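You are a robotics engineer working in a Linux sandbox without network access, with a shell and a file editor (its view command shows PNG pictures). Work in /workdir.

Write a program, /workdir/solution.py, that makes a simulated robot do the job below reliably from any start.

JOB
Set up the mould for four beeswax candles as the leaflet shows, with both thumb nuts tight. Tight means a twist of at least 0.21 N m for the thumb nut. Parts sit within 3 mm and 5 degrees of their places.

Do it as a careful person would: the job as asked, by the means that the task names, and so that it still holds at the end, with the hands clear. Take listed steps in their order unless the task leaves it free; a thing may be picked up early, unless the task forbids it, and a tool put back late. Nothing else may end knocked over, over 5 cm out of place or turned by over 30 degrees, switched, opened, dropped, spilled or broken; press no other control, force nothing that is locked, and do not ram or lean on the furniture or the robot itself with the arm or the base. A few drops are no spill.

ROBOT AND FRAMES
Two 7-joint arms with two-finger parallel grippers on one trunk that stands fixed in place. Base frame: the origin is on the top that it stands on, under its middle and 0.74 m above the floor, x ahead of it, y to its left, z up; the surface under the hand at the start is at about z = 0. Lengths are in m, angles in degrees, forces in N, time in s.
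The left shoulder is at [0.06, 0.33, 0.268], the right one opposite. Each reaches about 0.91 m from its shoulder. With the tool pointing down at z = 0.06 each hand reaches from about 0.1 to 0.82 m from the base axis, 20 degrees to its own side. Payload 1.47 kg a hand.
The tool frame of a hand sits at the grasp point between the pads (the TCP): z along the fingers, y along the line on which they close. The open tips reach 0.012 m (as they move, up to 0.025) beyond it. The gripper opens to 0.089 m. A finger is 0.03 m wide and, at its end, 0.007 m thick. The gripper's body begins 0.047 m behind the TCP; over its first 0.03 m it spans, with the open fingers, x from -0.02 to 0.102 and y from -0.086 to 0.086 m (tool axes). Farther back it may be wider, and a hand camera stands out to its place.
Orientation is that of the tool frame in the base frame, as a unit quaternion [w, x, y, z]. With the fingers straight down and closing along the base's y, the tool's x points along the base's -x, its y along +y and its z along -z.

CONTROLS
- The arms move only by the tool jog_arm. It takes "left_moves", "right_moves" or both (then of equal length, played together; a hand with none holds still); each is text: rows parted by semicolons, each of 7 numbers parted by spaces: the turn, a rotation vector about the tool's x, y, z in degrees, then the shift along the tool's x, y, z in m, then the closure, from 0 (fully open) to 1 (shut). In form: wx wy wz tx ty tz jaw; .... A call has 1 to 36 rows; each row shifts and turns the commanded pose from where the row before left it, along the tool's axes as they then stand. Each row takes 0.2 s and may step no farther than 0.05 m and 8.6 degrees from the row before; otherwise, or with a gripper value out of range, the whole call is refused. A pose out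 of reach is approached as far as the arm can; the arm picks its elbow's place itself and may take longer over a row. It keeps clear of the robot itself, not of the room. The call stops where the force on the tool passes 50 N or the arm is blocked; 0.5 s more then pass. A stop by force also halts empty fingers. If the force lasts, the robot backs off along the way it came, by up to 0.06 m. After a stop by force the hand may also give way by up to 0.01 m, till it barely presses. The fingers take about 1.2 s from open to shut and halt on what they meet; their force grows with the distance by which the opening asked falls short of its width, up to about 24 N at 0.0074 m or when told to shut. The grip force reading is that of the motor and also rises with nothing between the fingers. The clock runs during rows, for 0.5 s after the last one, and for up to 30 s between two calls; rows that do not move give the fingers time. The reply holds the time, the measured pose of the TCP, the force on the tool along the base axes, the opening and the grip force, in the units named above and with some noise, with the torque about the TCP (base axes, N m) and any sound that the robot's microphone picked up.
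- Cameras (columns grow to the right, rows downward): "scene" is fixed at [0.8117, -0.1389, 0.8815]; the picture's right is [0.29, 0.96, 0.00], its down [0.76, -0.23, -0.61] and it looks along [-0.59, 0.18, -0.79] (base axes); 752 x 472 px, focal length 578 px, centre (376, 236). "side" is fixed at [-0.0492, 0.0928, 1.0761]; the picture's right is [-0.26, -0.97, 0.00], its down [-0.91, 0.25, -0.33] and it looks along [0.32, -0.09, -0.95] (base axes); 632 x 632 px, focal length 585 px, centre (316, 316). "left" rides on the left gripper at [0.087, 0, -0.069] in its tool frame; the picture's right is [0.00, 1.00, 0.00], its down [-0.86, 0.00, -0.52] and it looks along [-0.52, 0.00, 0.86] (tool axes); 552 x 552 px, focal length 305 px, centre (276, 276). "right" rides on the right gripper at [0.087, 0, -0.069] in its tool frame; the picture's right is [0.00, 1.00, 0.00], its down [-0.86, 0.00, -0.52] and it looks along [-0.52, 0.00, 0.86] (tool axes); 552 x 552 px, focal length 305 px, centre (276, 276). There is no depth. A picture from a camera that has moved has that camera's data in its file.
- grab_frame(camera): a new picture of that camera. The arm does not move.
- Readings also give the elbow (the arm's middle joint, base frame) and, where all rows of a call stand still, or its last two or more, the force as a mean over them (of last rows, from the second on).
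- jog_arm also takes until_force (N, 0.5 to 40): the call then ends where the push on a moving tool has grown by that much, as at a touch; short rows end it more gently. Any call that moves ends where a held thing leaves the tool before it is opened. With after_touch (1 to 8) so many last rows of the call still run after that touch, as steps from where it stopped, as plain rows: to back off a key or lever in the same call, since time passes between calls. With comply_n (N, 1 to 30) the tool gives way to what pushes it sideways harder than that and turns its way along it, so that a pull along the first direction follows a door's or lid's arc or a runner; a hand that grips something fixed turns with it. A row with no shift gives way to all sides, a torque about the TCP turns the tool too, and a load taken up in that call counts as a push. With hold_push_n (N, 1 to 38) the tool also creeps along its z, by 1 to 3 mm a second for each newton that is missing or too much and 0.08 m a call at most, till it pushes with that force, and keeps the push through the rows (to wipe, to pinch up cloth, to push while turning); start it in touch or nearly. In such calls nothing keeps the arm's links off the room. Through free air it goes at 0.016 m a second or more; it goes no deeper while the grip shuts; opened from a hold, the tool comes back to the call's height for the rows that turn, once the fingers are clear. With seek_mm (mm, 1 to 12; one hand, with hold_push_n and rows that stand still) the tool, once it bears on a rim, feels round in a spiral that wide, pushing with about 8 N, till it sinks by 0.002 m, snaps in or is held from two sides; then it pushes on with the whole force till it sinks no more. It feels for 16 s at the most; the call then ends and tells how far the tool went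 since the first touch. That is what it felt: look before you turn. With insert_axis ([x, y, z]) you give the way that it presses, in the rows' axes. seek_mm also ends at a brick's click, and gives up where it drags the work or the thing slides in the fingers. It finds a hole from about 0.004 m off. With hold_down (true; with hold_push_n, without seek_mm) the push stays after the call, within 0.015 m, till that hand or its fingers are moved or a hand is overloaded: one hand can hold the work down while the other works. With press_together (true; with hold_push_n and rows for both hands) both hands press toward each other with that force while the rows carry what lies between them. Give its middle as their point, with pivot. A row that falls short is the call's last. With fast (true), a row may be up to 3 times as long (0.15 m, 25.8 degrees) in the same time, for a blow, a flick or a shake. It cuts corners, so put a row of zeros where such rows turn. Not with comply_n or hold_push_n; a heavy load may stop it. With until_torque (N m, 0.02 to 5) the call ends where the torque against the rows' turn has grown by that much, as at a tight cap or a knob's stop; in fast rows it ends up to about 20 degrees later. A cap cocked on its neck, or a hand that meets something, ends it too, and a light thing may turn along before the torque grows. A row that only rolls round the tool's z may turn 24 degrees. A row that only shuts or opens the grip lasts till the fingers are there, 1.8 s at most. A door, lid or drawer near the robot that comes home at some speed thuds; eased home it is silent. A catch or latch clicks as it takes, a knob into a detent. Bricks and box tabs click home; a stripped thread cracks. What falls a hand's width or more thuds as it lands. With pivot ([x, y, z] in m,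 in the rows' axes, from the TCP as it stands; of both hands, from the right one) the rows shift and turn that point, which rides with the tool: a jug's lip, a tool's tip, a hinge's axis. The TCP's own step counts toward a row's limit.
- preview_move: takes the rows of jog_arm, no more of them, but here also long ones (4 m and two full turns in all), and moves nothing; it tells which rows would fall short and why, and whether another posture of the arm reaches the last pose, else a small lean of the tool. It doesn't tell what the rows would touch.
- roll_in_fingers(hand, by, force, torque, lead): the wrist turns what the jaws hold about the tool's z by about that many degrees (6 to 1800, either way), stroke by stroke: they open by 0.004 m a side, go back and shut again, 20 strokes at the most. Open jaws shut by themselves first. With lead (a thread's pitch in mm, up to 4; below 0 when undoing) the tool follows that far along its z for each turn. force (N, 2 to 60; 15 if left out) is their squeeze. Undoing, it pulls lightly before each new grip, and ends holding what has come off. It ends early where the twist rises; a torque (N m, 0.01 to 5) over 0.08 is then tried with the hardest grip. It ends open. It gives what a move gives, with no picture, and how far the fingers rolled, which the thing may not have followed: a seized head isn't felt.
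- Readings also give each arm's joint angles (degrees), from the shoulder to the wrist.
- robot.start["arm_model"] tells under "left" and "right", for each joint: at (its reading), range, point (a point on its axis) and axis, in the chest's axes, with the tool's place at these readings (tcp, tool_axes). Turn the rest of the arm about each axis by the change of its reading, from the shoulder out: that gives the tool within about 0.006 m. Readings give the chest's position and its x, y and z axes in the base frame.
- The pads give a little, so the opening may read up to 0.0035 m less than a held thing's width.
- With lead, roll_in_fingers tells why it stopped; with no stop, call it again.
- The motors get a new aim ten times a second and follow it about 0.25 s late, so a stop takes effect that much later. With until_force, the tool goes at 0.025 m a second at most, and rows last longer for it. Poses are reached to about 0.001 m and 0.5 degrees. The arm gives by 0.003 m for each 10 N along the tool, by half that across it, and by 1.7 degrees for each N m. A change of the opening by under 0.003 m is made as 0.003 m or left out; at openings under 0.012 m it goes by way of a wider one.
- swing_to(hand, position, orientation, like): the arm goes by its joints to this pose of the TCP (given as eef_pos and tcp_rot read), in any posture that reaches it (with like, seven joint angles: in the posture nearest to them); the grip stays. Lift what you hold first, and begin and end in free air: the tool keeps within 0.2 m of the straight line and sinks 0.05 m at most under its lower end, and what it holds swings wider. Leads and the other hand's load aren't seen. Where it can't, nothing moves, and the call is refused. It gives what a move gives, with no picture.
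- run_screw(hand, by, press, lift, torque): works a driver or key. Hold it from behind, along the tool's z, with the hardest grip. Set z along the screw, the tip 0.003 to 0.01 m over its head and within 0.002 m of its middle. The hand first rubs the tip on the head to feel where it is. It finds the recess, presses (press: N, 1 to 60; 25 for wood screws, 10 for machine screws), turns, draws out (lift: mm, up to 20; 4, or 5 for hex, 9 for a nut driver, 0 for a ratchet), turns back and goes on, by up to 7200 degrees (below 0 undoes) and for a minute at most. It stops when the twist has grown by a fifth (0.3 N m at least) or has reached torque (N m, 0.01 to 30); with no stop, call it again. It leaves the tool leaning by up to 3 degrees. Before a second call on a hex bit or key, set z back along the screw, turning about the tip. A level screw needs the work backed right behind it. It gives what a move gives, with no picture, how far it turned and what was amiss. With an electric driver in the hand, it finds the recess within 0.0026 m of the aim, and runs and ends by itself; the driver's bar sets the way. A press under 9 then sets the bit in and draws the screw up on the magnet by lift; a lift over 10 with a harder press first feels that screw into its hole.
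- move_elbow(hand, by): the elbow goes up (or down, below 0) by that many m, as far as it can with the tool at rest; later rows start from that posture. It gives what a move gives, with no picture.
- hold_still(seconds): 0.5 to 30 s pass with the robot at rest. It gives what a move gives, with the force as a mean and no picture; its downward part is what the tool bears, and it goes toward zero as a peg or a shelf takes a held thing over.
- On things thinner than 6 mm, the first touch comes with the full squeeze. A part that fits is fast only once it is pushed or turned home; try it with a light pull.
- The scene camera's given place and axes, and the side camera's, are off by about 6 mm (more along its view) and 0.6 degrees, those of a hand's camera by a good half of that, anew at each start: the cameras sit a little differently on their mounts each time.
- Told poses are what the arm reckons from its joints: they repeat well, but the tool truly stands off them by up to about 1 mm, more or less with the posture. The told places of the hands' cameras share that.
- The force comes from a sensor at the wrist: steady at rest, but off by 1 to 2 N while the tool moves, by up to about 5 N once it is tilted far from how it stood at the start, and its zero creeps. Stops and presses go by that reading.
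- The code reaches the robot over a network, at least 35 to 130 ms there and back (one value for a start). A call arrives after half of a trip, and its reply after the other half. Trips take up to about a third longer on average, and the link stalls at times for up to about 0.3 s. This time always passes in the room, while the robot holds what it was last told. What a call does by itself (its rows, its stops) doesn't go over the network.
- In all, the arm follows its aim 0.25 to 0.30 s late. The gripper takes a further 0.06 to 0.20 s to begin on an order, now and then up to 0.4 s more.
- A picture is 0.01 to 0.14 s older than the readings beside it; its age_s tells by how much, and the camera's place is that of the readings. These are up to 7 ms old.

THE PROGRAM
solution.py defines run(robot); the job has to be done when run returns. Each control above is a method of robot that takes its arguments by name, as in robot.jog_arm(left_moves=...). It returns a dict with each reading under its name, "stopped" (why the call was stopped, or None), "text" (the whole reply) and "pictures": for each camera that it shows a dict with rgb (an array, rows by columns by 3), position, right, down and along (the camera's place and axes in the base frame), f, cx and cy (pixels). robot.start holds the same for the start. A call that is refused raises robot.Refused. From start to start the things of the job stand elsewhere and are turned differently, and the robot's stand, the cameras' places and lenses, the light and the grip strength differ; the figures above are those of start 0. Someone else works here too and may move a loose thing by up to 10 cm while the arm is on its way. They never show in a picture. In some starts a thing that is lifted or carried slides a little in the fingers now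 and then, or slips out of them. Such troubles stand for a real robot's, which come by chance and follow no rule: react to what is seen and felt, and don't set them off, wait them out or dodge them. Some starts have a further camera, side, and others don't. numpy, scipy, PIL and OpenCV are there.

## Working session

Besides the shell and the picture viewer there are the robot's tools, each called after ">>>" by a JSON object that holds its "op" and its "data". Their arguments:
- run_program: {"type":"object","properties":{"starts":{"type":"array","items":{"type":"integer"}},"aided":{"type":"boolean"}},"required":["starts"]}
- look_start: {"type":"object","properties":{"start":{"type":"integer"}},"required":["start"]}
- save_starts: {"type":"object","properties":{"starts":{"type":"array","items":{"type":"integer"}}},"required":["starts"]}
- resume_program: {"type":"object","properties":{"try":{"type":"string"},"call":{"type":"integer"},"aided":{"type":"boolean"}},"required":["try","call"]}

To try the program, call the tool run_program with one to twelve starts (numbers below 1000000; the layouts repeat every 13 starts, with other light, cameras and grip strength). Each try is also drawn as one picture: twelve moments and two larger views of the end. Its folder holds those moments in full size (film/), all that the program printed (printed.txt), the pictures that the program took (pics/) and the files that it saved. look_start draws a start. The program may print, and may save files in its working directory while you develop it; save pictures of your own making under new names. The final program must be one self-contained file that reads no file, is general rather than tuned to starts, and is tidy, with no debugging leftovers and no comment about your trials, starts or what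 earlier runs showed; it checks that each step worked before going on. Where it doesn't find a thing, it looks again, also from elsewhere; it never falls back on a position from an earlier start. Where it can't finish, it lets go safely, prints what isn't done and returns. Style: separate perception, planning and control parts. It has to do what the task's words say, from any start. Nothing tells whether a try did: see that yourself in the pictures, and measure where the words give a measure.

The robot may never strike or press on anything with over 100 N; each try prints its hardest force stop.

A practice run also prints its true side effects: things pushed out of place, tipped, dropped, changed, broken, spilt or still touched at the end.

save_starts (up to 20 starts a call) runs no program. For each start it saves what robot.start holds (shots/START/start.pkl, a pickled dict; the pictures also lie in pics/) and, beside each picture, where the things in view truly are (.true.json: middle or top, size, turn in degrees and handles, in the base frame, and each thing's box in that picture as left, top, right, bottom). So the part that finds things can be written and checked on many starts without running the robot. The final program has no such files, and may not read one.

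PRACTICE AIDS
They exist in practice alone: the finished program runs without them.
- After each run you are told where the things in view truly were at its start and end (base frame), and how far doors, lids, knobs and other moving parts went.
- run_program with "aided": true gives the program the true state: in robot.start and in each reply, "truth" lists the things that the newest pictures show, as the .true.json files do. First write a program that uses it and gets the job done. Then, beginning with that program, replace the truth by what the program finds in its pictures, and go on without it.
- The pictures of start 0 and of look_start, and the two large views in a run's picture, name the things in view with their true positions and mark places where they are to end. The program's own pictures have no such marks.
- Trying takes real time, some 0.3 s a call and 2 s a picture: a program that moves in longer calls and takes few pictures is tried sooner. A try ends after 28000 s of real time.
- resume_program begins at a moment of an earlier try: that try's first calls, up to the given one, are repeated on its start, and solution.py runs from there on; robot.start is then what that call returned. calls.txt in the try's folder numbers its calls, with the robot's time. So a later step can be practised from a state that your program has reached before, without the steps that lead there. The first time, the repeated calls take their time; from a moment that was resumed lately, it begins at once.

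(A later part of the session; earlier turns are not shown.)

```bash
cd /workdir && wc -l src/*.py && cat src/60_job.py
```

```text
   98 src/10_geometry.py
  224 src/20_shapes.py
  205 src/30_vision.py
  296 src/35_find.py
  265 src/40_plan.py
  194 src/50_control.py
  565 src/60_job.py
 1847 total


# ======================================================================================
# Control: looking round and keeping track of the work
# ======================================================================================
# Hand yaw, height, and offsets along the tool's x and y, of the views that calibrate a camera.
FOOT_VIEWS = ((-90, 0.22, 0, 0), (-20, 0.26, 0, 0.04), (50, 0.19, 0.02, -0.02), (-135, 0.19, -0.03, 0),
              (180, 0.2, 0.04, 0.03))
LOOKOUTS = ((0.35, 0.01), (0.3, 0.25), (0.3, -0.25), (0.19, 0.01), (0.46, 0.4), (0.46, -0.4))
PART_COUNTS = {TUBE: 4, PAN: 1, NUT: 2, BAR: 1, PIN: 4}


class Bench:
    """The two arms, and what they know of the foot, the parts built onto it, the loose parts and the fixtures."""

    def __init__(self, robot):
        self.arms = {side: Arm(robot, side) for side in MIRROR}
        self.foot, self.built, self.loose, self.fixtures = None, [], [], []
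        self.last_seen = np.array([0.3, 0, 0])
        self.chance = np.random.default_rng(0)

    def other(self, arm):
        return self.arms['left' if arm.side == 'right' else 'right']

    def park(self, arm):
        arm.travel(hand_down((0.3, 0.38 * arm.mirror, 0.3), -90 * arm.mirror))

    def make_way_for(self, arm):
        other = self.other(arm)
        if other.aim[1, 3] * other.mirror < 0.27:
            self.park(other)

    def mould(self):
        return assembly([(FOOT, 0, 0), (PLUGS, 0, 0)] + [(place.part, place.x, place.z) for place in self.built])

    def obstacles(self, but=None):
        loose = [(thing.part, thing.pose) for thing in self.loose if thing is not but]
        return loose + self.fixtures + [(self.mould(), self.foot), (STUD_PAIR, self.foot)]

    def views_from(self, arm, poses):
        """Pictures from these poses of the empty hand; one that is out of reach is left out."""
        self.make_way_for(arm)
        arm.rise()
        if arm.jaw:
            arm.open_to(FULL_OPENING)
        views = []
        for pose in poses:
            try:
                arm.travel(pose)
                views.append(arm.look())
            except OutOfReach as reason:
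                trace('NO VIEW', pose, reason)  #DEV
                if not views and pose is poses[-1]:
                    raise
        return views

    def views_over(self, arm, spot, height, yaws):
        return self.views_from(arm, [hand_down((*spot[:2], height), yaw * arm.mirror) for yaw in yaws])

    def views_round(self, spot, height):
        """Pictures from three sides, taken as near to the spot as the nearer hand swings freely."""
        arm = self.arms['left' if spot[1] >= 0 else 'right']
        over = arm.kinematics.swing_point(shift(np.clip(spot[0], 0.19, 0.4), np.clip(spot[1], -0.45, 0.45), height))
        outward = arm.kinematics.bearing(over) + 180
        return self.views_from(arm, [hand_down(over[:3, 3], outward + yaw) for yaw in (-90, 0, 90)])

    def take_stock(self):
        """Calibrates both hands' cameras, and finds the foot, the racked parts and the leaflet."""
        views, things = [], []
        for side in ('left', 'right'):
            arm = self.arms[side]
            self.park(self.other(arm))
            views += self._sight_foot(arm)
            rack = (0.29, 0.28 * arm.mirror)
            views += self.views_over(arm, rack, 0.3, (180, -90))
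            things += find_things(RACKED, views[-2:], rack, (0.2, 0.24))
        self.loose = []
        for thing in sorted(things, key=lambda thing: -thing.certainty):
            if thing.certainty >= 1 and self.missing(thing.part) and self._is_news(thing):
                self.loose.append(thing)
        self.fixtures = [(HOLDERS[thing.part], thing.pose) for thing in self.loose if thing.part in HOLDERS]
        leaflet = find_leaflet(views)
        if leaflet is not None:
            self.fixtures.append((LEAFLET_STAND, leaflet))
        trace('stock', leaflet, *[f'{t.part.name[-4:]}{(t.pose[:2, 3] / MM).round().astype(int)}{t.certainty:.1f}' for t in self.loose])  #DEV

    def _sight_foot(self, arm):
        """Finds the bare foot and calibrates the hand's camera on its plugs; returns the views."""
        for x, y, yaw in ((0.24, 0, -90), (0.26, 0, 180), (0.33, 0.05, -135), (0.3, -0.03, -90)):
            foot = find_bare_foot(self.views_over(arm, (x, y * arm.mirror), 0.26, [yaw]), (0.27, 0), (0.2, 0.22))
            if foot is None:
                continue
            views = self.views_from(arm, [
                hand_down((*foot[:2, 3], height), yaw * arm.mirror) @ shift(ahead, aside * arm.mirror)
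                for yaw, height, ahead, aside in FOOT_VIEWS])
            foot = calibrate(arm.camera, foot, views)
            trace('foot', arm.side, foot, [round(agreement(PLUGS, foot, [view]), 2) for view in views])  #DEV
            if min(agreement(PLUGS, foot, [view]) for view in views) > 0.6:
                self.foot = foot
                return views
            arm.camera.mount = CAMERA_MOUNT
        raise Setback('the mould foot was not found')

    def sight_mould(self, views):
        foot = find_mould(self.mould(), self.foot, views)
        if foot is None:
            raise Setback('the mould is not where it was')
        self.foot = foot

    def review(self, arm, places):
        """Looks where the mould stands now, and which of these places are filled."""
        views = self.views_over(arm, carried(self.foot, 0.03 * Y), 0.24, (180, -90))
        self.sight_mould(views)
        filled = [place for place in places if is_seated(place, self.foot, views)]
        self.built = [place for place in self.built if place not in places] + filled

    def look_for(self, part, everywhere):
        """Looks for parts of this kind that are not accounted for, first round where one was seen last."""
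        last, examined = self.last_seen[:2], []
        if self.missing(part) and self.last_seen[2] < 0.05:
            self._look_closer(part, self.last_seen)
        spots = [np.clip(last, (0.24, -0.4), (0.4, 0.4))]
        for spot in spots + everywhere * sorted(LOOKOUTS, key=lambda spot: np.linalg.norm(spot - last)):
            if self.missing(part):
                self._search(part, spot + self.chance.uniform(-0.015, 0.015, 2), examined)

    def missing(self, part):
        """How many parts of this kind are not accounted for."""
        return max(0, PART_COUNTS[part] - sum(known.part is part for known in self.built + self.loose))

    def _known(self, part):
        return ([thing.pose for thing in self.loose if thing.part is part]
                + [place.pose(self.foot) for place in self.built if place.part is part])

    def _is_news(self, thing):
        """Whether the thing is neither a known part nor inside anything else."""
        core = np.vstack([thing.middle, carried(thing.pose, thing.part.patches) if thing.part is TUBE else thing.middle])
        return (all(np.linalg.norm(carried(pose, thing.part.middle) - thing.middle) > 0.015 for pose in self._known(thing.part))
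                and nearest(core, self.obstacles()) > 0.002)

    def _strays(self, part, spot, height, span):
        """All that may be an unknown part of this kind within a span of the spot, as seen from that height."""
        views = self.views_round(spot, height)
        for pose in self._known(part):
            views = [view.without(part, pose) for view in views]
        things = [thing for thing in find_things(ASTRAY[part], views, spot, (span, span)) if self._is_news(thing)]
        trace('search' if span > 0.1 else 'closer', part.name, spot, *[describe(thing) for thing in things[:2]])  #DEV
        return things

    def _search(self, part, spot, examined):
        """Looks round the spot, then closer at whatever may be such a part and has not been examined yet."""
        for guess in self._strays(part, spot, 0.27, 0.2)[:self.missing(part) + 1]:
            fresh = all(np.linalg.norm(guess.middle - middle) > 0.01 for middle in examined)
            if self.missing(part) and guess.certainty > 0.65 and fresh and self._is_news(guess):
                examined.append(guess.middle)
                self._look_closer(part, guess.middle)

    def _look_closer(self, part, middle):
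        """Looks at a spot from close by, and takes note of the part if it proves to be there."""
        things = self._strays(part, middle, max(0.19, middle[2] + 0.12), 0.065)
        self.loose += [thing for thing in things[:1] if thing.certainty >= 1]


# ======================================================================================
# Control: taking parts and seating them
# ======================================================================================
ENTRY_FORCE = {TUBE: 5, PAN: 2, NUT: 3, BAR: 2, PIN: 3}
SEAT_FORCE = 4
# How far over its guide a part is looked at. A pin's point has to show well apart from its hole.
LOOKING_GAP = {TUBE: 0.011, PAN: 0.011, NUT: 0.011, BAR: 0.011, PIN: 0.03}
# Where a part is offered, in mm from its place, till it goes in.
OFFERS = ((0, 0), (0, 0), (1, 0), (-1, 0), (0, 1), (0, -1))


class Fitter:
    """Takes loose parts and puts them onto the mould."""

    def __init__(self, bench):
        self.bench, self.failed_grasps = bench, []

    def holder(self):
        return next((arm for arm in self.bench.arms.values() if arm.grasp), None)

    def install(self, place):
        """Fills the place. A part that is not upright is first set down the right way up."""
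        for _ in range(8):
            arm = self.holder() or self._take(self._choose(place.part))
            if arm.grasp.can_seat:
                return self._seat(arm, place)
            self.set_down(arm)
        raise Setback(f'the {place.part.name} could not be turned upright')

    def _choose(self, part):
        """A grasp on a loose part of this kind: strays first, then the racked ones from the outside in."""
        bench = self.bench
        arms = {side: arm.kinematics for side, arm in bench.arms.items()}

        def order(thing):
            return thing.rest.racked, -min(arm.radius(thing.pose) for arm in arms.values())

        for attempt in range(5):
            bench.look_for(part, everywhere=attempt > 1)
            for thing in sorted((thing for thing in bench.loose if thing.part is part), key=order):
                grasp = plan_grasp(thing, arms, bench.obstacles(but=thing), self.failed_grasps)
                trace('plan', describe(thing), grasp and (grasp.side, grasp.grip.width, grasp.grip.tips, grasp.grip.along, round(grasp.yaw), grasp.lean, grasp.offset, grasp.rights))  #DEV
                if grasp:
                    return grasp
            self.failed_grasps, bench.loose = [], [thing for thing in bench.loose if thing.part is not part]
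        raise Unfinished(f'no {part.name} was found where the fingers can take it')

    def _take(self, grasp):
        """Picks a part up; returns the arm that holds it."""
        bench, arm, thing = self.bench, self.bench.arms[grasp.side], grasp.thing
        bench.make_way_for(arm)
        self.failed_grasps.append(grasp.hand)
        arm.rise()
        arm.open_to(grasp.grip.opening)
        arm.travel(raised(grasp.hand, 0.04))
        bench.loose = [other for other in bench.loose if np.linalg.norm(other.middle - thing.middle) > 0.001]
        bench.last_seen = thing.middle
        views = [arm.look()]
        grasp = self._sight(grasp, views)
        arm.move(raised(grasp.hand, 0.03))
        if arm.feel(grasp.hand, 5, 0.005):
            if arm.aim[2, 3] > grasp.hand[2, 3] + 0.005:
                raise Setback(f'the fingers met something above the {thing.part.name}')
            arm.move(raised(arm.aim, 0.001))
        views.append(arm.look())
        grasp = self._sight(grasp, views)
        arm.shut()
        trace('took', thing.part.name, arm.side, arm.pose, round(arm.opening / MM, 1), arm._reading('grip_force'))  #DEV
        if not -min(0.004, 0.8 * grasp.grip.width) < arm.opening - grasp.grip.width < 0.004:
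            arm.open_to(grasp.grip.opening)
            raise Setback(f'the fingers missed the {thing.part.name}')
        arm.grasp, arm.held = grasp, inverse(views[-1].hand) @ grasp.thing.pose
        if grasp.can_seat:
            arm.held = between_pads(grasp.part, arm.held, grasp.pads)
        if not thing.rest.racked:
            way = plan_way_out(arm.aim, carried(grasp.thing.pose, grasp.part.skin()), bench.obstacles())
            trace('way out', way[1][:3, 3] - arm.aim[:3, 3])  #DEV
            arm.move(*way, step=0.01)
        arm.rise()
        self.failed_grasps = []
        return arm

    @staticmethod
    def _sight(grasp, views):
        """The grasp on the part as the hand's own camera shows it."""
        rest = grasp.thing.rest
        seen = Thing(rest, grasp.thing.pose, views, 0.006, 5)
        trace('see', inverse(grasp.thing.pose) @ seen.pose, round(seen.edges, 2), round(seen.hue, 2), round(agreement(rest.looks, seen.pose, views[-1:]), 2))  #DEV
        if agreement(rest.looks, seen.pose, views[-1:]) < 0.8 * rest.edges:
            raise Setback(f'the {rest.part.name} is no longer where it was')
        return grasp.on(seen)

    def set_down(self, arm):
        """Rests the held part on the free table and lets go of it."""
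        bench, grasp = self.bench, arm.grasp
        hand = plan_setting_down(grasp, arm.held, bench.foot, bench.obstacles())
        bench.make_way_for(arm)
        arm.travel(raised(hand, 0.035))
        touched = arm.feel(raised(hand, -0.012), 3, 0.005)
        trace('set down', touched, inverse(hand) @ arm.pose, arm.pose)  #DEV
        arm.move(raised(arm.aim, 0.0005))
        arm.open_to(min(grasp.grip.width + 0.014, FULL_OPENING))
        arm.rise()
        bench.last_seen = carried(hand @ arm.held, grasp.part.middle)

    def _check_hold(self, arm, view):
        grasp = arm.grasp
        held, score = find_in_hand(grasp.part, arm.held, grasp.pads, view)
        trace('hold', inverse(arm.held) @ held, round(score, 2))  #DEV
        if score < 0.55:
            self.set_down(arm)
            raise Setback(f'the {grasp.part.name} has shifted too far in the fingers')
        arm.held = held

    def _seating_hand(self, arm, place, offer=(0, 0)):
        yaw = heading(self.bench.foot)
        if arm.grasp.attitude == LYING:
            yaw += 150
        else:
            yaw += -90 if place.part is NUT else 0 if arm.side == 'left' else 180
        return plan_seating(place.part, arm.held, place.pose(self.bench.foot) @ shift(*np.array(offer) * MM), yaw)

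    def _hover(self, arm, place):
        """Checks the hold and the mould from over the free table, then brings the part over its place."""
        bench = self.bench
        bench.make_way_for(arm)
        aside = bench.foot[:3, 1] * (0.06 if place.part is NUT else 0.11)
        over = raised(arm.above_all(self._seating_hand(arm, place)), 0.005)
        arm.travel(arm.kinematics.swing_point(shift(*aside) @ over))
        view = arm.look()
        self._check_hold(arm, view)
        bench.sight_mould([view.without(place.part, view.hand @ arm.held)])
        arm.travel(raised(self._seating_hand(arm, place), place.entry - place.z + LOOKING_GAP[place.part]))

    def _check_part(self, arm, place):
        """Checks the hold, and what guides the part too where that leaves enough of it in sight."""
        bench, view = self.bench, arm.look()
        self._check_hold(arm, view.without(PIN_HOLE, place.pose(bench.foot)) if place.part is PIN else view)
        if place.part in (NUT, BAR, PIN):
            guide = assembly([(BAR, 0, NUT_TOP)]) if place.part is PIN else bench.mould()
            foot, score = fit_level(guide, bench.foot, [view.without(place.part, view.hand @ arm.held)], 0.002)
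            trace('mould', inverse(bench.foot) @ foot, round(score, 2))  #DEV
            bench.foot = foot if score > 0.6 else bench.foot

    def _line_up(self, arm, place, offer):
        """Brings the part square over its place, just short of what guides it; returns the hand's pose for the seat."""
        drop = place.entry - place.z
        for _ in range(3):
            self._check_part(arm, place)
            hand = self._seating_hand(arm, place, offer)
            if level_distance(hand, arm.aim) < 0.002 and np.linalg.norm(rotation_from(hand, arm.aim)) < 1:
                break
            arm.move(raised(hand, drop + LOOKING_GAP[place.part]), step=0.01, settle=True)
        arm.move(raised(hand, drop + 0.007), step=0.01)
        arm.allow_for_lag()
        arm.move(raised(hand, drop + 0.003))
        trace('lined up', inverse(hand @ arm.held) @ arm.pose @ arm.held)  #DEV
        return hand

    def _enter(self, arm, place, offer):
        """Offers the part to what guides it; returns the hand's pose for the seat if it went in."""
        hand, drop = self._line_up(arm, place, offer), place.entry - place.z
        blocked = arm.feel(raised(hand, drop - 0.006), ENTRY_FORCE[place.part], 0.002)
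        trace('entry', blocked, inverse(hand @ arm.held) @ arm.pose @ arm.held @ shift(z=-drop))  #DEV
        if blocked and place.part is NUT:
            arm.seek_hole(6, 0.003)
            hand = at_height(arm.aim, hand[2, 3])
        if arm.aim[2, 3] < hand[2, 3] + drop - 0.004:
            return hand
        if place.part is PIN:
            arm.held = held_at_height(arm.pose, arm.held, arm.camera, place.entry)
        return None

    def _lower(self, arm, place, hand):
        """Lowers the part that has entered; returns whether it came down to its seat, or near enough to slide home."""
        for _ in range(3):
            touched = arm.feel(raised(hand, -0.003), SEAT_FORCE, 0.005)
            short = (arm.pose @ arm.held)[2, 3] - place.z
            trace('down', touched, round(short / MM, 1), arm._reading('contact_force'))  #DEV
            if short < (0.008 if place.part in (NUT, PIN) else 0.002):
                return True
        return place.part is PIN and short < 0.018

    def _seat(self, arm, place):
        """Brings the held part to its place, lets go of it there and looks whether it sits."""
        self._hover(arm, place)
        for offer in OFFERS:
            hand = self._enter(arm, place, offer)
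            if hand is not None and self._lower(arm, place, hand):
                break
            arm.move(raised(arm.aim, place.entry + LOOKING_GAP[place.part] - (arm.aim @ arm.held)[2, 3]), step=0.02, settle=True)
        else:
            raise Setback(f'the {place.part.name} did not go in')
        arm.open_to(arm.grasp.grip.width + (0.008 if place.part is NUT else 0.014))
        arm.move(raised(arm.aim, 0.06), settle=True)
        if not is_seated(place, self.bench.foot, [arm.look()]):
            raise Setback(f'the {place.part.name} is not seen at its place', arm.aim[:3, 3])
        self.bench.built.append(place)


# ======================================================================================
# Control: screwing the thumb nuts down
# ======================================================================================
# The job's measure of tight is 0.21 N m. The pads ride over a nut's corners not far above it.
WANTED_TWIST, LEAST_TWIST = 0.27, 0.225
NUT_WIDTH, NUT_OPENING = 0.027, 0.034


class Tightener:
    """Turns the thumb nuts with the left hand, whose finger tips pass just over the pan's end walls."""

    def __init__(self, bench):
        self.bench, self.arm = bench, bench.arms['left']
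        self.wall_heights = {}

    def _over(self, nut, tips, opening):
        """The hand's pose on the nut's axis, closing along the foot, with its finger tips at that height."""
        foot = self.bench.foot
        return hand_down(carried(foot, (nut.x, 0, tips + finger_reach(opening))), heading(foot) + 90)

    def _go_to(self, nut):
        self.bench.make_way_for(self.arm)
        self.arm.rise()
        self.arm.open_to(NUT_OPENING)
        self.arm.travel(self._over(nut, STUD_TOP + 0.01, NUT_OPENING))

    def _touch_down(self, nut, opening, highest, lowest):
        """The height at which fingers that far apart meet something beside the stud."""
        arm = self.arm
        arm.move(self._over(nut, STUD_TOP, opening), step=0.02)
        arm.open_to(opening)
        if not arm.feel(self._over(nut, highest + 0.003, opening), 8, 0.005):
            if arm.feel(self._over(nut, lowest - 0.003, opening), 2, 0.002):
                height = arm.pose[2, 3] - finger_reach(arm.opening)
                arm.move(self._over(nut, max(height + 0.008, 0.121), opening), step=0.01)
                return height
        raise Setback('the pan or a thumb nut was not felt where it should be')

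    def _grip(self, nut):
        """Shuts the fingers on the nut; returns the hand's pose."""
        start = self._over(nut, self.wall_heights[nut] + 0.0026, NUT_WIDTH)
        self.arm.move(start, step=0.01)
        self.arm.shut()
        if abs(self.arm.opening - NUT_WIDTH) > 0.004:
            self.arm.open_to(NUT_OPENING)
            raise Setback('the fingers missed a thumb nut')
        return start

    def _return_to(self, start):
        """Lets go of the nut and turns the hand back, clear of the pan's side walls."""
        turned = wrapped(hand_yaw(start) - hand_yaw(self.arm.aim) - 90) + 90
        self.arm.open_to(NUT_OPENING)
        self.arm.move(raised(start, 0.01) @ turn(Z, turned))
        self.arm.roll(-turned)

    def run_down(self, nut):
        """Screws the nut down till it is just short of the pan."""
        self._go_to(nut)
        self.wall_heights[nut] = self._touch_down(nut, 0.033, END_WALL_TOP, END_WALL_TOP)
        top = 0.123
        for _ in range(6):
            top = self._touch_down(nut, 0.016, min(top, 0.123), NUT_TOP)
            degrees = min((top - self.wall_heights[nut] - NUT_TOP + END_WALL_TOP) / NUT_PITCH * 360, 1620)
            trace('nut', round(self.wall_heights[nut] / MM, 2), round(top / MM, 2), round(degrees))  #DEV
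            nut.z = top - NUT_TOP + PAN_TOP
            if degrees < 150:
                return
            self.arm.open_to(NUT_OPENING)
            strokes = int(degrees / 180 + 0.999)
            for _ in range(strokes):
                start = self._grip(nut)
                resisted = self.arm.roll(degrees / strokes, until_torque=0.15)
                self._return_to(start)
                if resisted:
                    break
        raise Setback('a thumb nut does not run down its thread')

    def tighten(self, nut, step):
        """Turns the nut on till it resists with the wanted twist, or with the most that the pads can give."""
        self._go_to(nut)
        zero = self.arm.resting_twist()
        for _ in range(6):
            start, twists, turned, firm = self._grip(nut), [0.0], 0, False
            while turned < 165 and not firm:
                step = 3.5 if twists[-1] > 0.1 else step
                self.arm.roll(step)
                turned += step
                twists.append(self.arm.twist - zero)
                steady = np.convolve(twists, (0.5, 0.5), 'valid')
                firm = steady[-1] > WANTED_TWIST or steady.max() > max(LEAST_TWIST, steady[-1] + 0.08)
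            trace('tighten', firm, turned, round(zero, 3), ' '.join(f'{100 * twist:.0f}' for twist in twists))  #DEV
            self._return_to(start)
            if firm:
                nut.z = PAN_TOP
                return
        raise Setback('a thumb nut does not get tight')


# ======================================================================================
# The job
# ======================================================================================
TRIES = 14


class Job:
    def __init__(self, robot):
        self.bench = Bench(robot)
        self.fitter, self.tightener = Fitter(self.bench), Tightener(self.bench)
        self.tubes = [Place(TUBE, x, FOOT_TOP, PLUG_TOP) for x in CELLS]
        self.pan = [Place(PAN, 0, TUBE_TOP, STUD_TOP)]
        self.nuts = [Place(NUT, x, THREAD_START, STUD_TOP) for x in STUDS]
        self.bar = [Place(BAR, 0, NUT_TOP, STUD_TOP)]
        self.pins = [Place(PIN, x, BAR_TOP - PIN_SHAFT, BAR_TOP) for x in CELLS[::-1]]
        self.steps = [('find the parts', self.find_parts),
                      ('stand the tubes on the plugs', lambda: self.fill(self.tubes)),
                      ('lay the pouring pan on', lambda: self.fill(self.pan)),
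                      ('put the thumb nuts on', lambda: self.fill(self.nuts)),
                      ('tighten the thumb nuts', self.screw_down),
                      ('lay the wick bar on', lambda: self.fill(self.bar)),
                      ('hang the wick pins in', lambda: self.fill(self.pins)),
                      ('check the mould', self.check)]

    def persist(self, step, after_setback=None):
        """Does the step, trying again after each setback."""
        for count in range(TRIES):
            try:
                if count and after_setback:
                    after_setback()
                return step()
            except Setback as setback:
                print(f'Setback: {setback}.')
                trace('SETBACK', setback)  #DEV
                reason = setback
                if setback.lost_at is not None:
                    self.bench.last_seen = setback.lost_at
        raise Unfinished(reason)

    def find_parts(self):
        for arm in self.bench.arms.values():
            self.persist(arm.flip_wrist)
        self.persist(self.bench.take_stock)

    def review(self, places):
        if not self.fitter.holder():
            bench = self.bench
            bench.review(min(bench.arms.values(), key=lambda arm: abs(arm.aim[1, 3])), places)

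    def fill(self, places):
        def empty():
            return [place for place in places if place not in self.bench.built]

        def fill_next():
            checkpoint(self)  #DEV
            for place in empty()[:1]:
                self.fitter.install(place)

        for _ in range(2 * len(places) + 2):
            if not empty():
                return
            self.persist(fill_next, lambda: self.review(places))
        raise Unfinished(f'the {places[0].part.name} does not stay at its place')

    def screw_down(self):
        def look_again():
            self.bench.review(self.tightener.arm, [])

        checkpoint(self)  #DEV
        self.persist(look_again)
        for nut in self.nuts[::-1]:
            self.persist(lambda: self.tightener.run_down(nut), look_again)
        checkpoint(self)  #DEV
        for step in (15, 3.5):
            for nut in self.nuts:
                self.persist(lambda: self.tightener.tighten(nut, step), look_again)

    def check(self):
        self.persist(lambda: self.review(self.pins))
        self.fill(self.pins)

    def clear_hands(self):
        """Sets down whatever is still held and takes both hands away from the work."""
        for arm in self.bench.arms.values():
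            try:
                if arm.grasp:
                    self.persist(lambda: arm.grasp and self.fitter.set_down(arm))
                self.persist(lambda: self.bench.park(arm))
            except Unfinished as reason:
                print(f'The {arm.side} hand could not be taken clear: {reason}.')

    def do(self):
        try:
            while self.steps:
                self.steps[0][1]()
                self.steps.pop(0)
            print('The mould is set up.')
        except Unfinished as reason:
            print(f'Stopped because {reason}. Not done: {", ".join(name for name, _ in self.steps)}.')
        self.clear_hands()


def run(robot):
    Job(robot).do()
```

```bash
cd /workdir && sed -n '/CK 4 4/,/not seen at its place/p' runs/042_start37/trace.txt | cut -c1-220; cat src/35_find.py; ls runs/042_start37/pics | tail -40 | head -20
```

```text
t199 p35 CK 4 4
t199 p35 plan  pan:uprR[332 321  24]t0e0.99h1.0 [left 0.054 -0.005 0 180 0 0 False]
t207 p36 see <-1.1 -1.7 0.0|0.0 0.0 0.0> 0.84 0.77 0.84
t209 p37 see <0.0 0.1 0.0|0.0 0.0 -0.0> 0.85 0.74 0.86
t212 p37 took pouring pan left <333.6 319.8 32.8|127.0 127.4 0.2> 54.1 24.9
t216 p38 hold <-0.4 -0.6 -0.8|-0.3 0.3 0.2> 0.95
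t216 p38 mould <0.7 0.4 0.0|0.0 0.0 0.3> 0.99
t219 p39 hold <-0.1 -0.1 -0.1|-0.2 0.0 0.0> 0.99
t221 p39 lined up <-0.5 -0.8 33.0|-0.3 0.0 -0.1>
t222 p39 entry True <-0.5 -1.2 -0.7|-0.3 0.0 -0.1>
t223 p40 hold <-0.0 -0.0 -0.1|-0.1 0.1 0.0> 0.98
t225 p40 lined up <0.9 -0.2 32.6|0.1 0.1 0.0>
t226 p40 entry True <1.1 -0.6 -1.0|0.2 -0.0 0.0>
t228 p41 hold <0.0 -0.0 0.0|-0.0 0.1 0.0> 0.97
t229 p42 hold <-0.0 0.0 0.0|-0.1 0.0 -0.0> 0.98
t231 p42 lined up <0.1 -0.3 33.7|-0.0 0.1 0.0>
t232 p42 entry True <1.0 -0.4 -1.0|0.0 0.1 0.0>
t234 p43 hold <0.0 0.0 -0.0|-0.1 0.1 0.0> 0.99
t236 p43 lined up <-0.0 0.6 33.1|0.1 -0.1 0.0>
t237 p43 entry True <-0.4 0.5 -0.1|0.1 -0.1 0.0>
t238 p44 hold <0.0 -0.0 0.0|-0.1 0.3 0.0> 0.98
t240 p44 lined up <0.3 -0.8 33.0|0.1 0.1 0.0>
t241 p44 entry False <0.2 -0.4 -5.9|0.1 0.1 0.0>
t243 p44 down True -0.4 [ 0.1 -0.2 -2. ]
t246 p45 seated pouring pan <-0.2 -0.3 -0.6|0.0 0.0 0.0> 0.59 0.72
t246 p45 SETBACK the pouring pan is not seen at its place

# ======================================================================================
# Perception: finding the parts
# ======================================================================================
MAP_PIXEL = 1.25 * MM


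def likeness(tones, hue):
    misses = (tones[..., 0] - tones[..., 1] - hue[0]) ** 2 + (tones[..., 1] - tones[..., 2] - hue[1]) ** 2
    return np.exp(-(misses / 0.24 ** 2) ** 1.5)


def hue_shown(shape, pose, views):
    """The share of the shape's patches that have its hue in the pictures."""
    if shape.hue is None:
        return 1.0
    shares = []
    for view in views:
        pixels = view.project(carried(pose, shape.patches))
        shares.extend(likeness(sample(view.tones, pixels[None])[0], shape.hue)[view.shows(pixels)])
    return np.mean(shares) if shares else 0.0


def level_map(views, corner, size, level, hue):
    """Edges and likeness to a hue on a level plane, as all the pictures show it together."""
    grid = np.stack(np.meshgrid(np.arange(size[0]), np.arange(size[1]), [0]), -1)[:, :, 0] * MAP_PIXEL
    total, count = np.zeros((size[1], size[0], 3), np.float32), 0
    for view in views:
        pixels = view.project(grid + (*corner, level))
        tones, shown = sample(view.tones, pixels), cv2.erode(sample(view.free, pixels), np.ones((5, 5)))
        tinted = likeness(tones, hue) if hue else 0 * shown
        total += np.dstack([edge_field(tones, 0.03), tinted]) * shown[..., None]
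        count += shown
    return cv2.GaussianBlur(total / np.maximum(count, min(len(views), 1.3))[..., None], (0, 0), 0.8)


def level_template(shape, pose, level):
    points, tangents, _ = shape.edges(carried(inverse(pose), 5 * Z))
    points, tangents = carried(pose, points), tangents @ pose[:3, :3].T
    flat = (np.abs(points[:, 2] - level) < 0.005) & (np.abs(tangents[:, 2]) < 0.5)
    points, (tx, ty, _) = points[flat], tangents[flat].T
    half = int(np.linalg.norm(points[:, :2], axis=1).max() / MAP_PIXEL) + 3
    template = np.zeros((2 * half + 1, 2 * half + 1, 3), np.float32)
    columns, rows = (np.rint(points[:, :2] / MAP_PIXEL).astype(int) + half).T
    np.add.at(template, (rows, columns), np.column_stack([ty * ty - tx * tx, -2 * tx * ty, 0 * tx]) / len(tx))
    if shape.hue:
        columns, rows = (np.rint(carried(pose, shape.patches)[:, :2] / MAP_PIXEL).astype(int) + half).T
        np.add.at(template, (rows, columns, 2), 0.5 / len(rows))
    return template


def candidates(shape, rest, level, yaws, views, middle, span, count):
    """Likely poses of a shape that rests in the given way, within a span of the middle."""
    size = np.rint(2 * np.array(span) / MAP_PIXEL).astype(int)
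    corner = np.array(middle[:2]) - span
    templates = [level_template(shape, turn(Z, yaw) @ rest, level) for yaw in yaws]
    margin = len(templates[0]) // 2
    plane = level_map(views, corner - margin * MAP_PIXEL, size + 2 * margin, level, shape.hue)
    scores = np.array([cv2.matchTemplate(plane, template, cv2.TM_CCORR) for template in templates])
    best = scores.max(0)
    rows, columns = np.nonzero(best == maximum_filter(best, 13))
    order = np.argsort(-best[rows, columns])[:count]
    return [shift(*(corner + MAP_PIXEL * np.array([column, row]))) @ turn(Z, yaws[scores[:, row, column].argmax()]) @ rest
            for row, column in zip(rows[order], columns[order])]


def tinted_spots(hue, views, axes, blur):
    """The points of a grid that show a hue in the pictures, and how clearly each does."""
    grid = np.stack(np.meshgrid(*axes), -1).reshape(len(axes[1]), -1, 3)
    total = count = 0
    for view in views:
        pixels = view.project(grid)
        total += sample(cv2.GaussianBlur(likeness(view.tones, hue), (0, 0), blur) * view.free, pixels)
        count += sample(view.free, pixels)
    shares = total / np.maximum(count, 2)
    return grid[shares > 0.5], shares[shares > 0.5]


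def sweep(shape, pose, views, offsets):
    """How well the pictures' edges bear out the shape when it is shifted by each of the offsets."""
    total = np.zeros(len(offsets))
    for view in views:
        points, _, normals = view.outline(shape, pose)
        few = np.linspace(0, len(points) - 1, 40).astype(int)
        placed = np.float32(carried(inverse(view.eye) @ pose, points[few])) + np.float32(offsets @ view.eye[:3, :3])[:, None]
        total += view.support(placed, normals[few])
    return total


class Thing:
    """A loose part, fitted to the pictures within a span and a tilt of a first guess."""

    def __init__(self, rest, pose, views, span, tilt=0.0):
        self.rest, self.part = rest, rest.part
        about, free = carried(pose, self.part.patches.mean(0)), not rest.racked
        spans = [span, span, span * free, tilt * free, tilt * free, max(rest.yaw_doubt, 0.4 * tilt * free)]
        leeway = [0.002, 0.002, 0.002 * free, 2 * free, 2 * free, min(rest.yaw_doubt, 3)]
        self.pose = refine(rest.looks, search(rest.looks, pose, views, spans, about), views, leeway, about)
        self.edges, self.hue = (np.mean(sorted(score(rest.looks, self.pose, [view]) for view in views)[-2:])
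                                for score in (agreement, hue_shown))

    @property
    def certainty(self):
        """1 or more where the pictures prove the part."""
        return self.edges / self.rest.edges * min(1, self.hue / self.rest.hue) ** 2

    @property
    def middle(self):
        return carried(self.pose, self.part.middle)


class Level:
    """A part that rests level at one of these heights, and shows best so far above that.

    The scores for its edges and its hue prove it.
    """

    def __init__(self, part, heights, above, yaw_step=180, edges=0.6, hue=0.6, racked=True):
        self.part, self.heights, self.above, self.yaws = part, heights, above, np.arange(0, 180, yaw_step)
        self.edges, self.hue, self.racked = edges, hue, racked
        self.looks, self.yaw_doubt = PIN_HEAD if part is PIN else part, 1.5 * (yaw_step < 180)

    def things(self, views, middle, span):
        return [Thing(self, pose, views, 0.002 if self.racked else 0.007, 8)
                for height in self.heights
                for pose in candidates(self.looks, shift(z=height), height + self.above, self.yaws,
                                       views, middle, span, 1 if self.yaw_doubt else 6)]


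class Tumbled:
    """A round part that may stand, lie or lean in any way, with its patches below a height.

    It is looked for on a grid, at tilts a step apart, and in pictures blurred by so many pixels.
    """
    racked = False

    def __init__(self, part, height, grid, step, most_tilt, blur, edges, hue):
        self.part, self.height, self.grid, self.blur, self.edges, self.hue = part, height, grid, blur, edges, hue
        self.looks, self.yaw_doubt = GREY_TUBE if part is TUBE else part, 0.6 * step
        self.turns = [turn(Z, yaw) @ turn(Y, tilt) @ shift(*-part.patches.mean(0))
                      for tilt in range(0, most_tilt + 1, step)
                      for yaw in np.linspace(0, 360, round(360 * np.sin(np.radians(tilt)) / step) or 1, endpoint=False)]

    def _guesses(self, views, middle, span):
        """The best place for each tilt in each tile of the area; the likeliest first."""
        axes = [np.arange(-reach, reach, self.grid) + centre for centre, reach in zip(middle, span)]
        spots, shares = tinted_spots(self.looks.hue, views, axes + [np.arange(0.005, self.height, self.grid)], self.blur)
        views, tiles = [view.blurred(self.blur) for view in views], (spots[:, :2] - middle[:2] + span) // 0.135 @ (1, 100)
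        guesses = []
        for turned in self.turns:
            above_table = spots[:, 2] + carried(turned, self.part.corners())[:, 2].min() > -0.004
            for tile in np.unique(tiles[above_table]):
                some = above_table & (tiles == tile)
                centre = spots[some].mean(0)
                scores = sweep(self.looks, shift(*centre) @ turned, views, spots[some] - centre) * (1 + shares[some])
                guesses.append((scores.max(), spots[some][scores.argmax()], turned))
        return sorted(guesses, key=lambda guess: -guess[0])

    def things(self, views, middle, span):
        kept = []
        for _, spot, turned in self._guesses(views, middle, span):
            if all(np.linalg.norm(spot - other) > 0.012 or turned[:3, 2] @ axis < 0.85 for other, axis, _ in kept):
                kept.append((spot, turned[:3, 2], shift(*spot) @ turned))
            if len(kept) == 16:
                break
        things = distinct(Thing(self, pose, views, 1.2 * self.grid, self.yaw_doubt) for _, _, pose in kept)
        return [self._settled(thing, views) for thing in things[:3]]

    def _settled(self, thing, views):
        """The thing with a nut's collar on the side where it shows, and level unless it clearly leans."""
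        if self.part is NUT:
            thing = Thing(self, with_collar_shown(thing.pose, views), views, 0.002, 4)
        axis = thing.pose[:3, 2]
        lean = wrapped(angle_between(Z, axis), 90)
        if self.part is PIN or not 2 < abs(lean) < 20:
            return thing
        level = Thing(self, turn(unit(np.cross(axis, Z)), lean, thing.middle) @ thing.pose, views, 0.003)
        return level if level.edges > thing.edges - 0.08 else thing


def with_collar_shown(pose, views):
    """A nut's pose, turned over if the pictures show its collar on the other side of its disc."""
    def collar(pose):
        facing = [view for view in views if carried(inverse(pose), view.eye[:3, 3])[2] < 0]
        return agreement(NUT_COLLAR, pose, facing) if facing else 0.18

    pose = refine(NUT_DISC, pose, views, [0.002] * 3 + [5] * 3, carried(pose, NUT_DISC.middle))
    trace('collar', round(collar(pose), 2), round(collar(pose @ turn(Y, 180, NUT_DISC.middle)), 2))  #DEV
    return max(pose, pose @ turn(Y, 180, NUT_DISC.middle), key=collar)


def distinct(things):
    """The most certain of the things at each spot, the most certain first."""
    kept = []
    for thing in sorted(things, key=lambda thing: -thing.certainty):
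        if not any(other.part is thing.part and np.linalg.norm(other.middle - thing.middle) < 0.02 for other in kept):
            kept.append(thing)
    return kept


RACKED = (Level(TUBE, [BOARD_TOP], 0.080), Level(PIN, [BOARD_TOP], 0.112, edges=0.38, hue=0.4),
          Level(PAN, [RAIL_TOP], 0.004, 1.5, edges=0.7), Level(BAR, [RAIL_TOP], 0.010, 1, edges=0.85),
          Level(NUT, [BOARD_TOP], 0.014))
ASTRAY = {TUBE: [Tumbled(TUBE, 0.07, 0.005, 15, 90, 3, edges=0.72, hue=0.3),
                 Level(TUBE, [BOARD_TOP], 0.080, edges=0.8, racked=False)],
          NUT: [Tumbled(NUT, 0.135, 0.0025, 18, 180, 1.3, edges=0.57, hue=0.6)],
          PIN: [Tumbled(PIN, 0.15, 0.003, 6, 108, 2, edges=0.56, hue=0.4), RACKED[1]],
          PAN: [Level(PAN, (0, 0.01, 0.02, 0.1), 0.004, 1.5, hue=0.5, racked=False)],
          BAR: [Level(BAR, (0, 0.01, 0.02, 0.112), 0.010, 1, edges=0.8, racked=False)]}


def find_things(rests, views, middle, span):
    """Loose parts that rest in these ways within a span of the middle; the most certain first."""
    return distinct(thing for rest in rests for thing in rest.things(views, np.array(middle), span))


def find_bare_foot(views, middle, span):
    """The bare foot, with its x axis towards the robot's right, or None."""
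    for pose in candidates(PLUGS, np.eye(4), 0.022, np.arange(-180, 0, 2), views, middle, span, 3):
        if min(hue_shown(PLUGS, pose, views), hue_shown(FOOT, pose, views)) > 0.4:
            return pose
    return None


def find_leaflet(views):
    """The leaflet that leans in front of the robot, or None."""
    pose, = candidates(LEAFLET, turn(X, 54), 0, np.arange(-120, -60, 1.0), views, (0.5, 0), (0.12, 0.3), 1)
    return pose if hue_shown(LEAFLET, pose, views) > 0.5 else None


def fit_level(shape, pose, views, span):
    """A level shape's pose within a span of the given one, and how well the pictures bear it out."""
    pose = search(shape, pose, views, [span, span, 0, 0, 0, span / 0.002]) if span else pose
    pose = refine(shape, pose, views, [0.001, 0.001, 0, 0, 0, 0.5])
    return pose, agreement(shape, pose, views)


def find_mould(shape, foot, views):
    """The foot's pose, from all that is built on it, or None. It may have been pushed elsewhere."""
    pose, score = fit_level(shape, foot, views, 0.003)
    if score < 0.65:
        yaws = heading(foot) + np.arange(-44, 45, 2)
        guesses = candidates(FOOT, np.eye(4), FOOT_TOP, yaws, views, foot[:2, 3], (0.12, 0.12), 5)
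        pose, score = max([(pose, score)] + [fit_level(shape, guess, views, 0.008) for guess in guesses],
                          key=lambda fit: fit[1])
    trace('mould', inverse(foot) @ pose, round(score, 2))  #DEV
    return pose if score > 0.55 else None


def is_seated(place, foot, views):
    """Whether the pictures show the part at its place."""
    looks, seat = PIN_HEAD if place.part is PIN else place.part, place.pose(foot)
    seen = refine(looks, seat, views, [0.001, 0.001, 0.002, 0, 0, 0.5])
    edges, hue = agreement(looks, seen, views), hue_shown(looks, seen, views)
    trace('seated', place.part.name, inverse(seat) @ seen, round(edges, 2), round(hue, 2))  #DEV
    return distance(seen, seat) < 0.003 and (edges > 0.3 and hue > 0.3 if place.part is PIN else edges > 0.65)


def between_pads(part, held, pads):
    """The pose that shutting the flat pads gives a part: square to them and midway between them."""
    side = Y * np.sign(held[1, 1]) if part in (PAN, BAR) else Y
    up = unit(held[:3, 2] * (1, 0, 1))
    about = carried(inverse(held), pads) * ((1, 0, 1) if part in (PAN, BAR) else Z)
    pose = pose_of(rotation=np.column_stack([np.cross(side, up), side, up]))
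    return shift(*(carried(held, about) * (1, 0, 1) - carried(pose, about))) @ pose


def find_in_hand(part, held, pads, view):
    """The held part's pose in the tool frame, and how well the picture bears it out.

    One picture hardly tells how far off a pin is, so that may only have slid along itself and turned in the pads.
    """
    views, about, still = [view.moved(inverse(view.hand @ held))], carried(inverse(held), pads), np.eye(4)
    spans, leeway = [0.012, 0, 0.012, 0, 15, 0], [0.002, 0.0005, 0.002, 0.5, 2, 0.5]
    if part is PIN:
        spans, leeway = [0, 0.001, 0.008, 1, 12, 0], [0, 0.0005, 0.002, 0.5, 2, 0]
    fits = []
    for pose, favour in ((still, 0.05), (search(part, still, views, spans, about), 0)):
        pose = refine(part, pose, views, leeway, about)
        if part is PIN:
            pose = refine(part, leaned_to_point(pose, views), views, leeway, about, (1.5, 1.5))
        fits.append((held @ pose, agreement(part, pose, views) + favour))
    return max(fits, key=lambda fit: fit[1])


def leaned_to_point(pose, views):
    """The pin's pose, turned about its head till its point lies where the pictures show it."""
    steps = np.array([[0, aside, 0, 0, lean, 0] for lean in np.arange(-8, 8.01, 0.1) for aside in (-0.0004, 0, 0.0004)])
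    trials = nudges(steps, carried(pose, PIN_HEAD.middle)) @ pose
    return trials[np.argmax(agreement(PIN_POINT, pose, views, trials) - 0.01 * np.abs(steps[:, 4]))]


def held_at_height(hand, held, camera, height):
    """The held pin's pose, moved along the camera's line of sight till its point is at the height that was felt."""
    sight = carried(held, PIN_HEAD.middle) - camera.mount[:3, 3]
    return shift(*sight * (height - (hand @ held)[2, 3]) / (hand[2, :3] @ sight)) @ held
223_left.json
223_left.png
225_left.json
225_left.png
228_left.json
228_left.png
230_left.json
230_left.png
232_left.json
232_left.png
234_left.json
234_left.png
237_left.json
237_left.png
239_left.json
239_left.png
241_left.json
241_left.png
243_left.json
243_left.png
```

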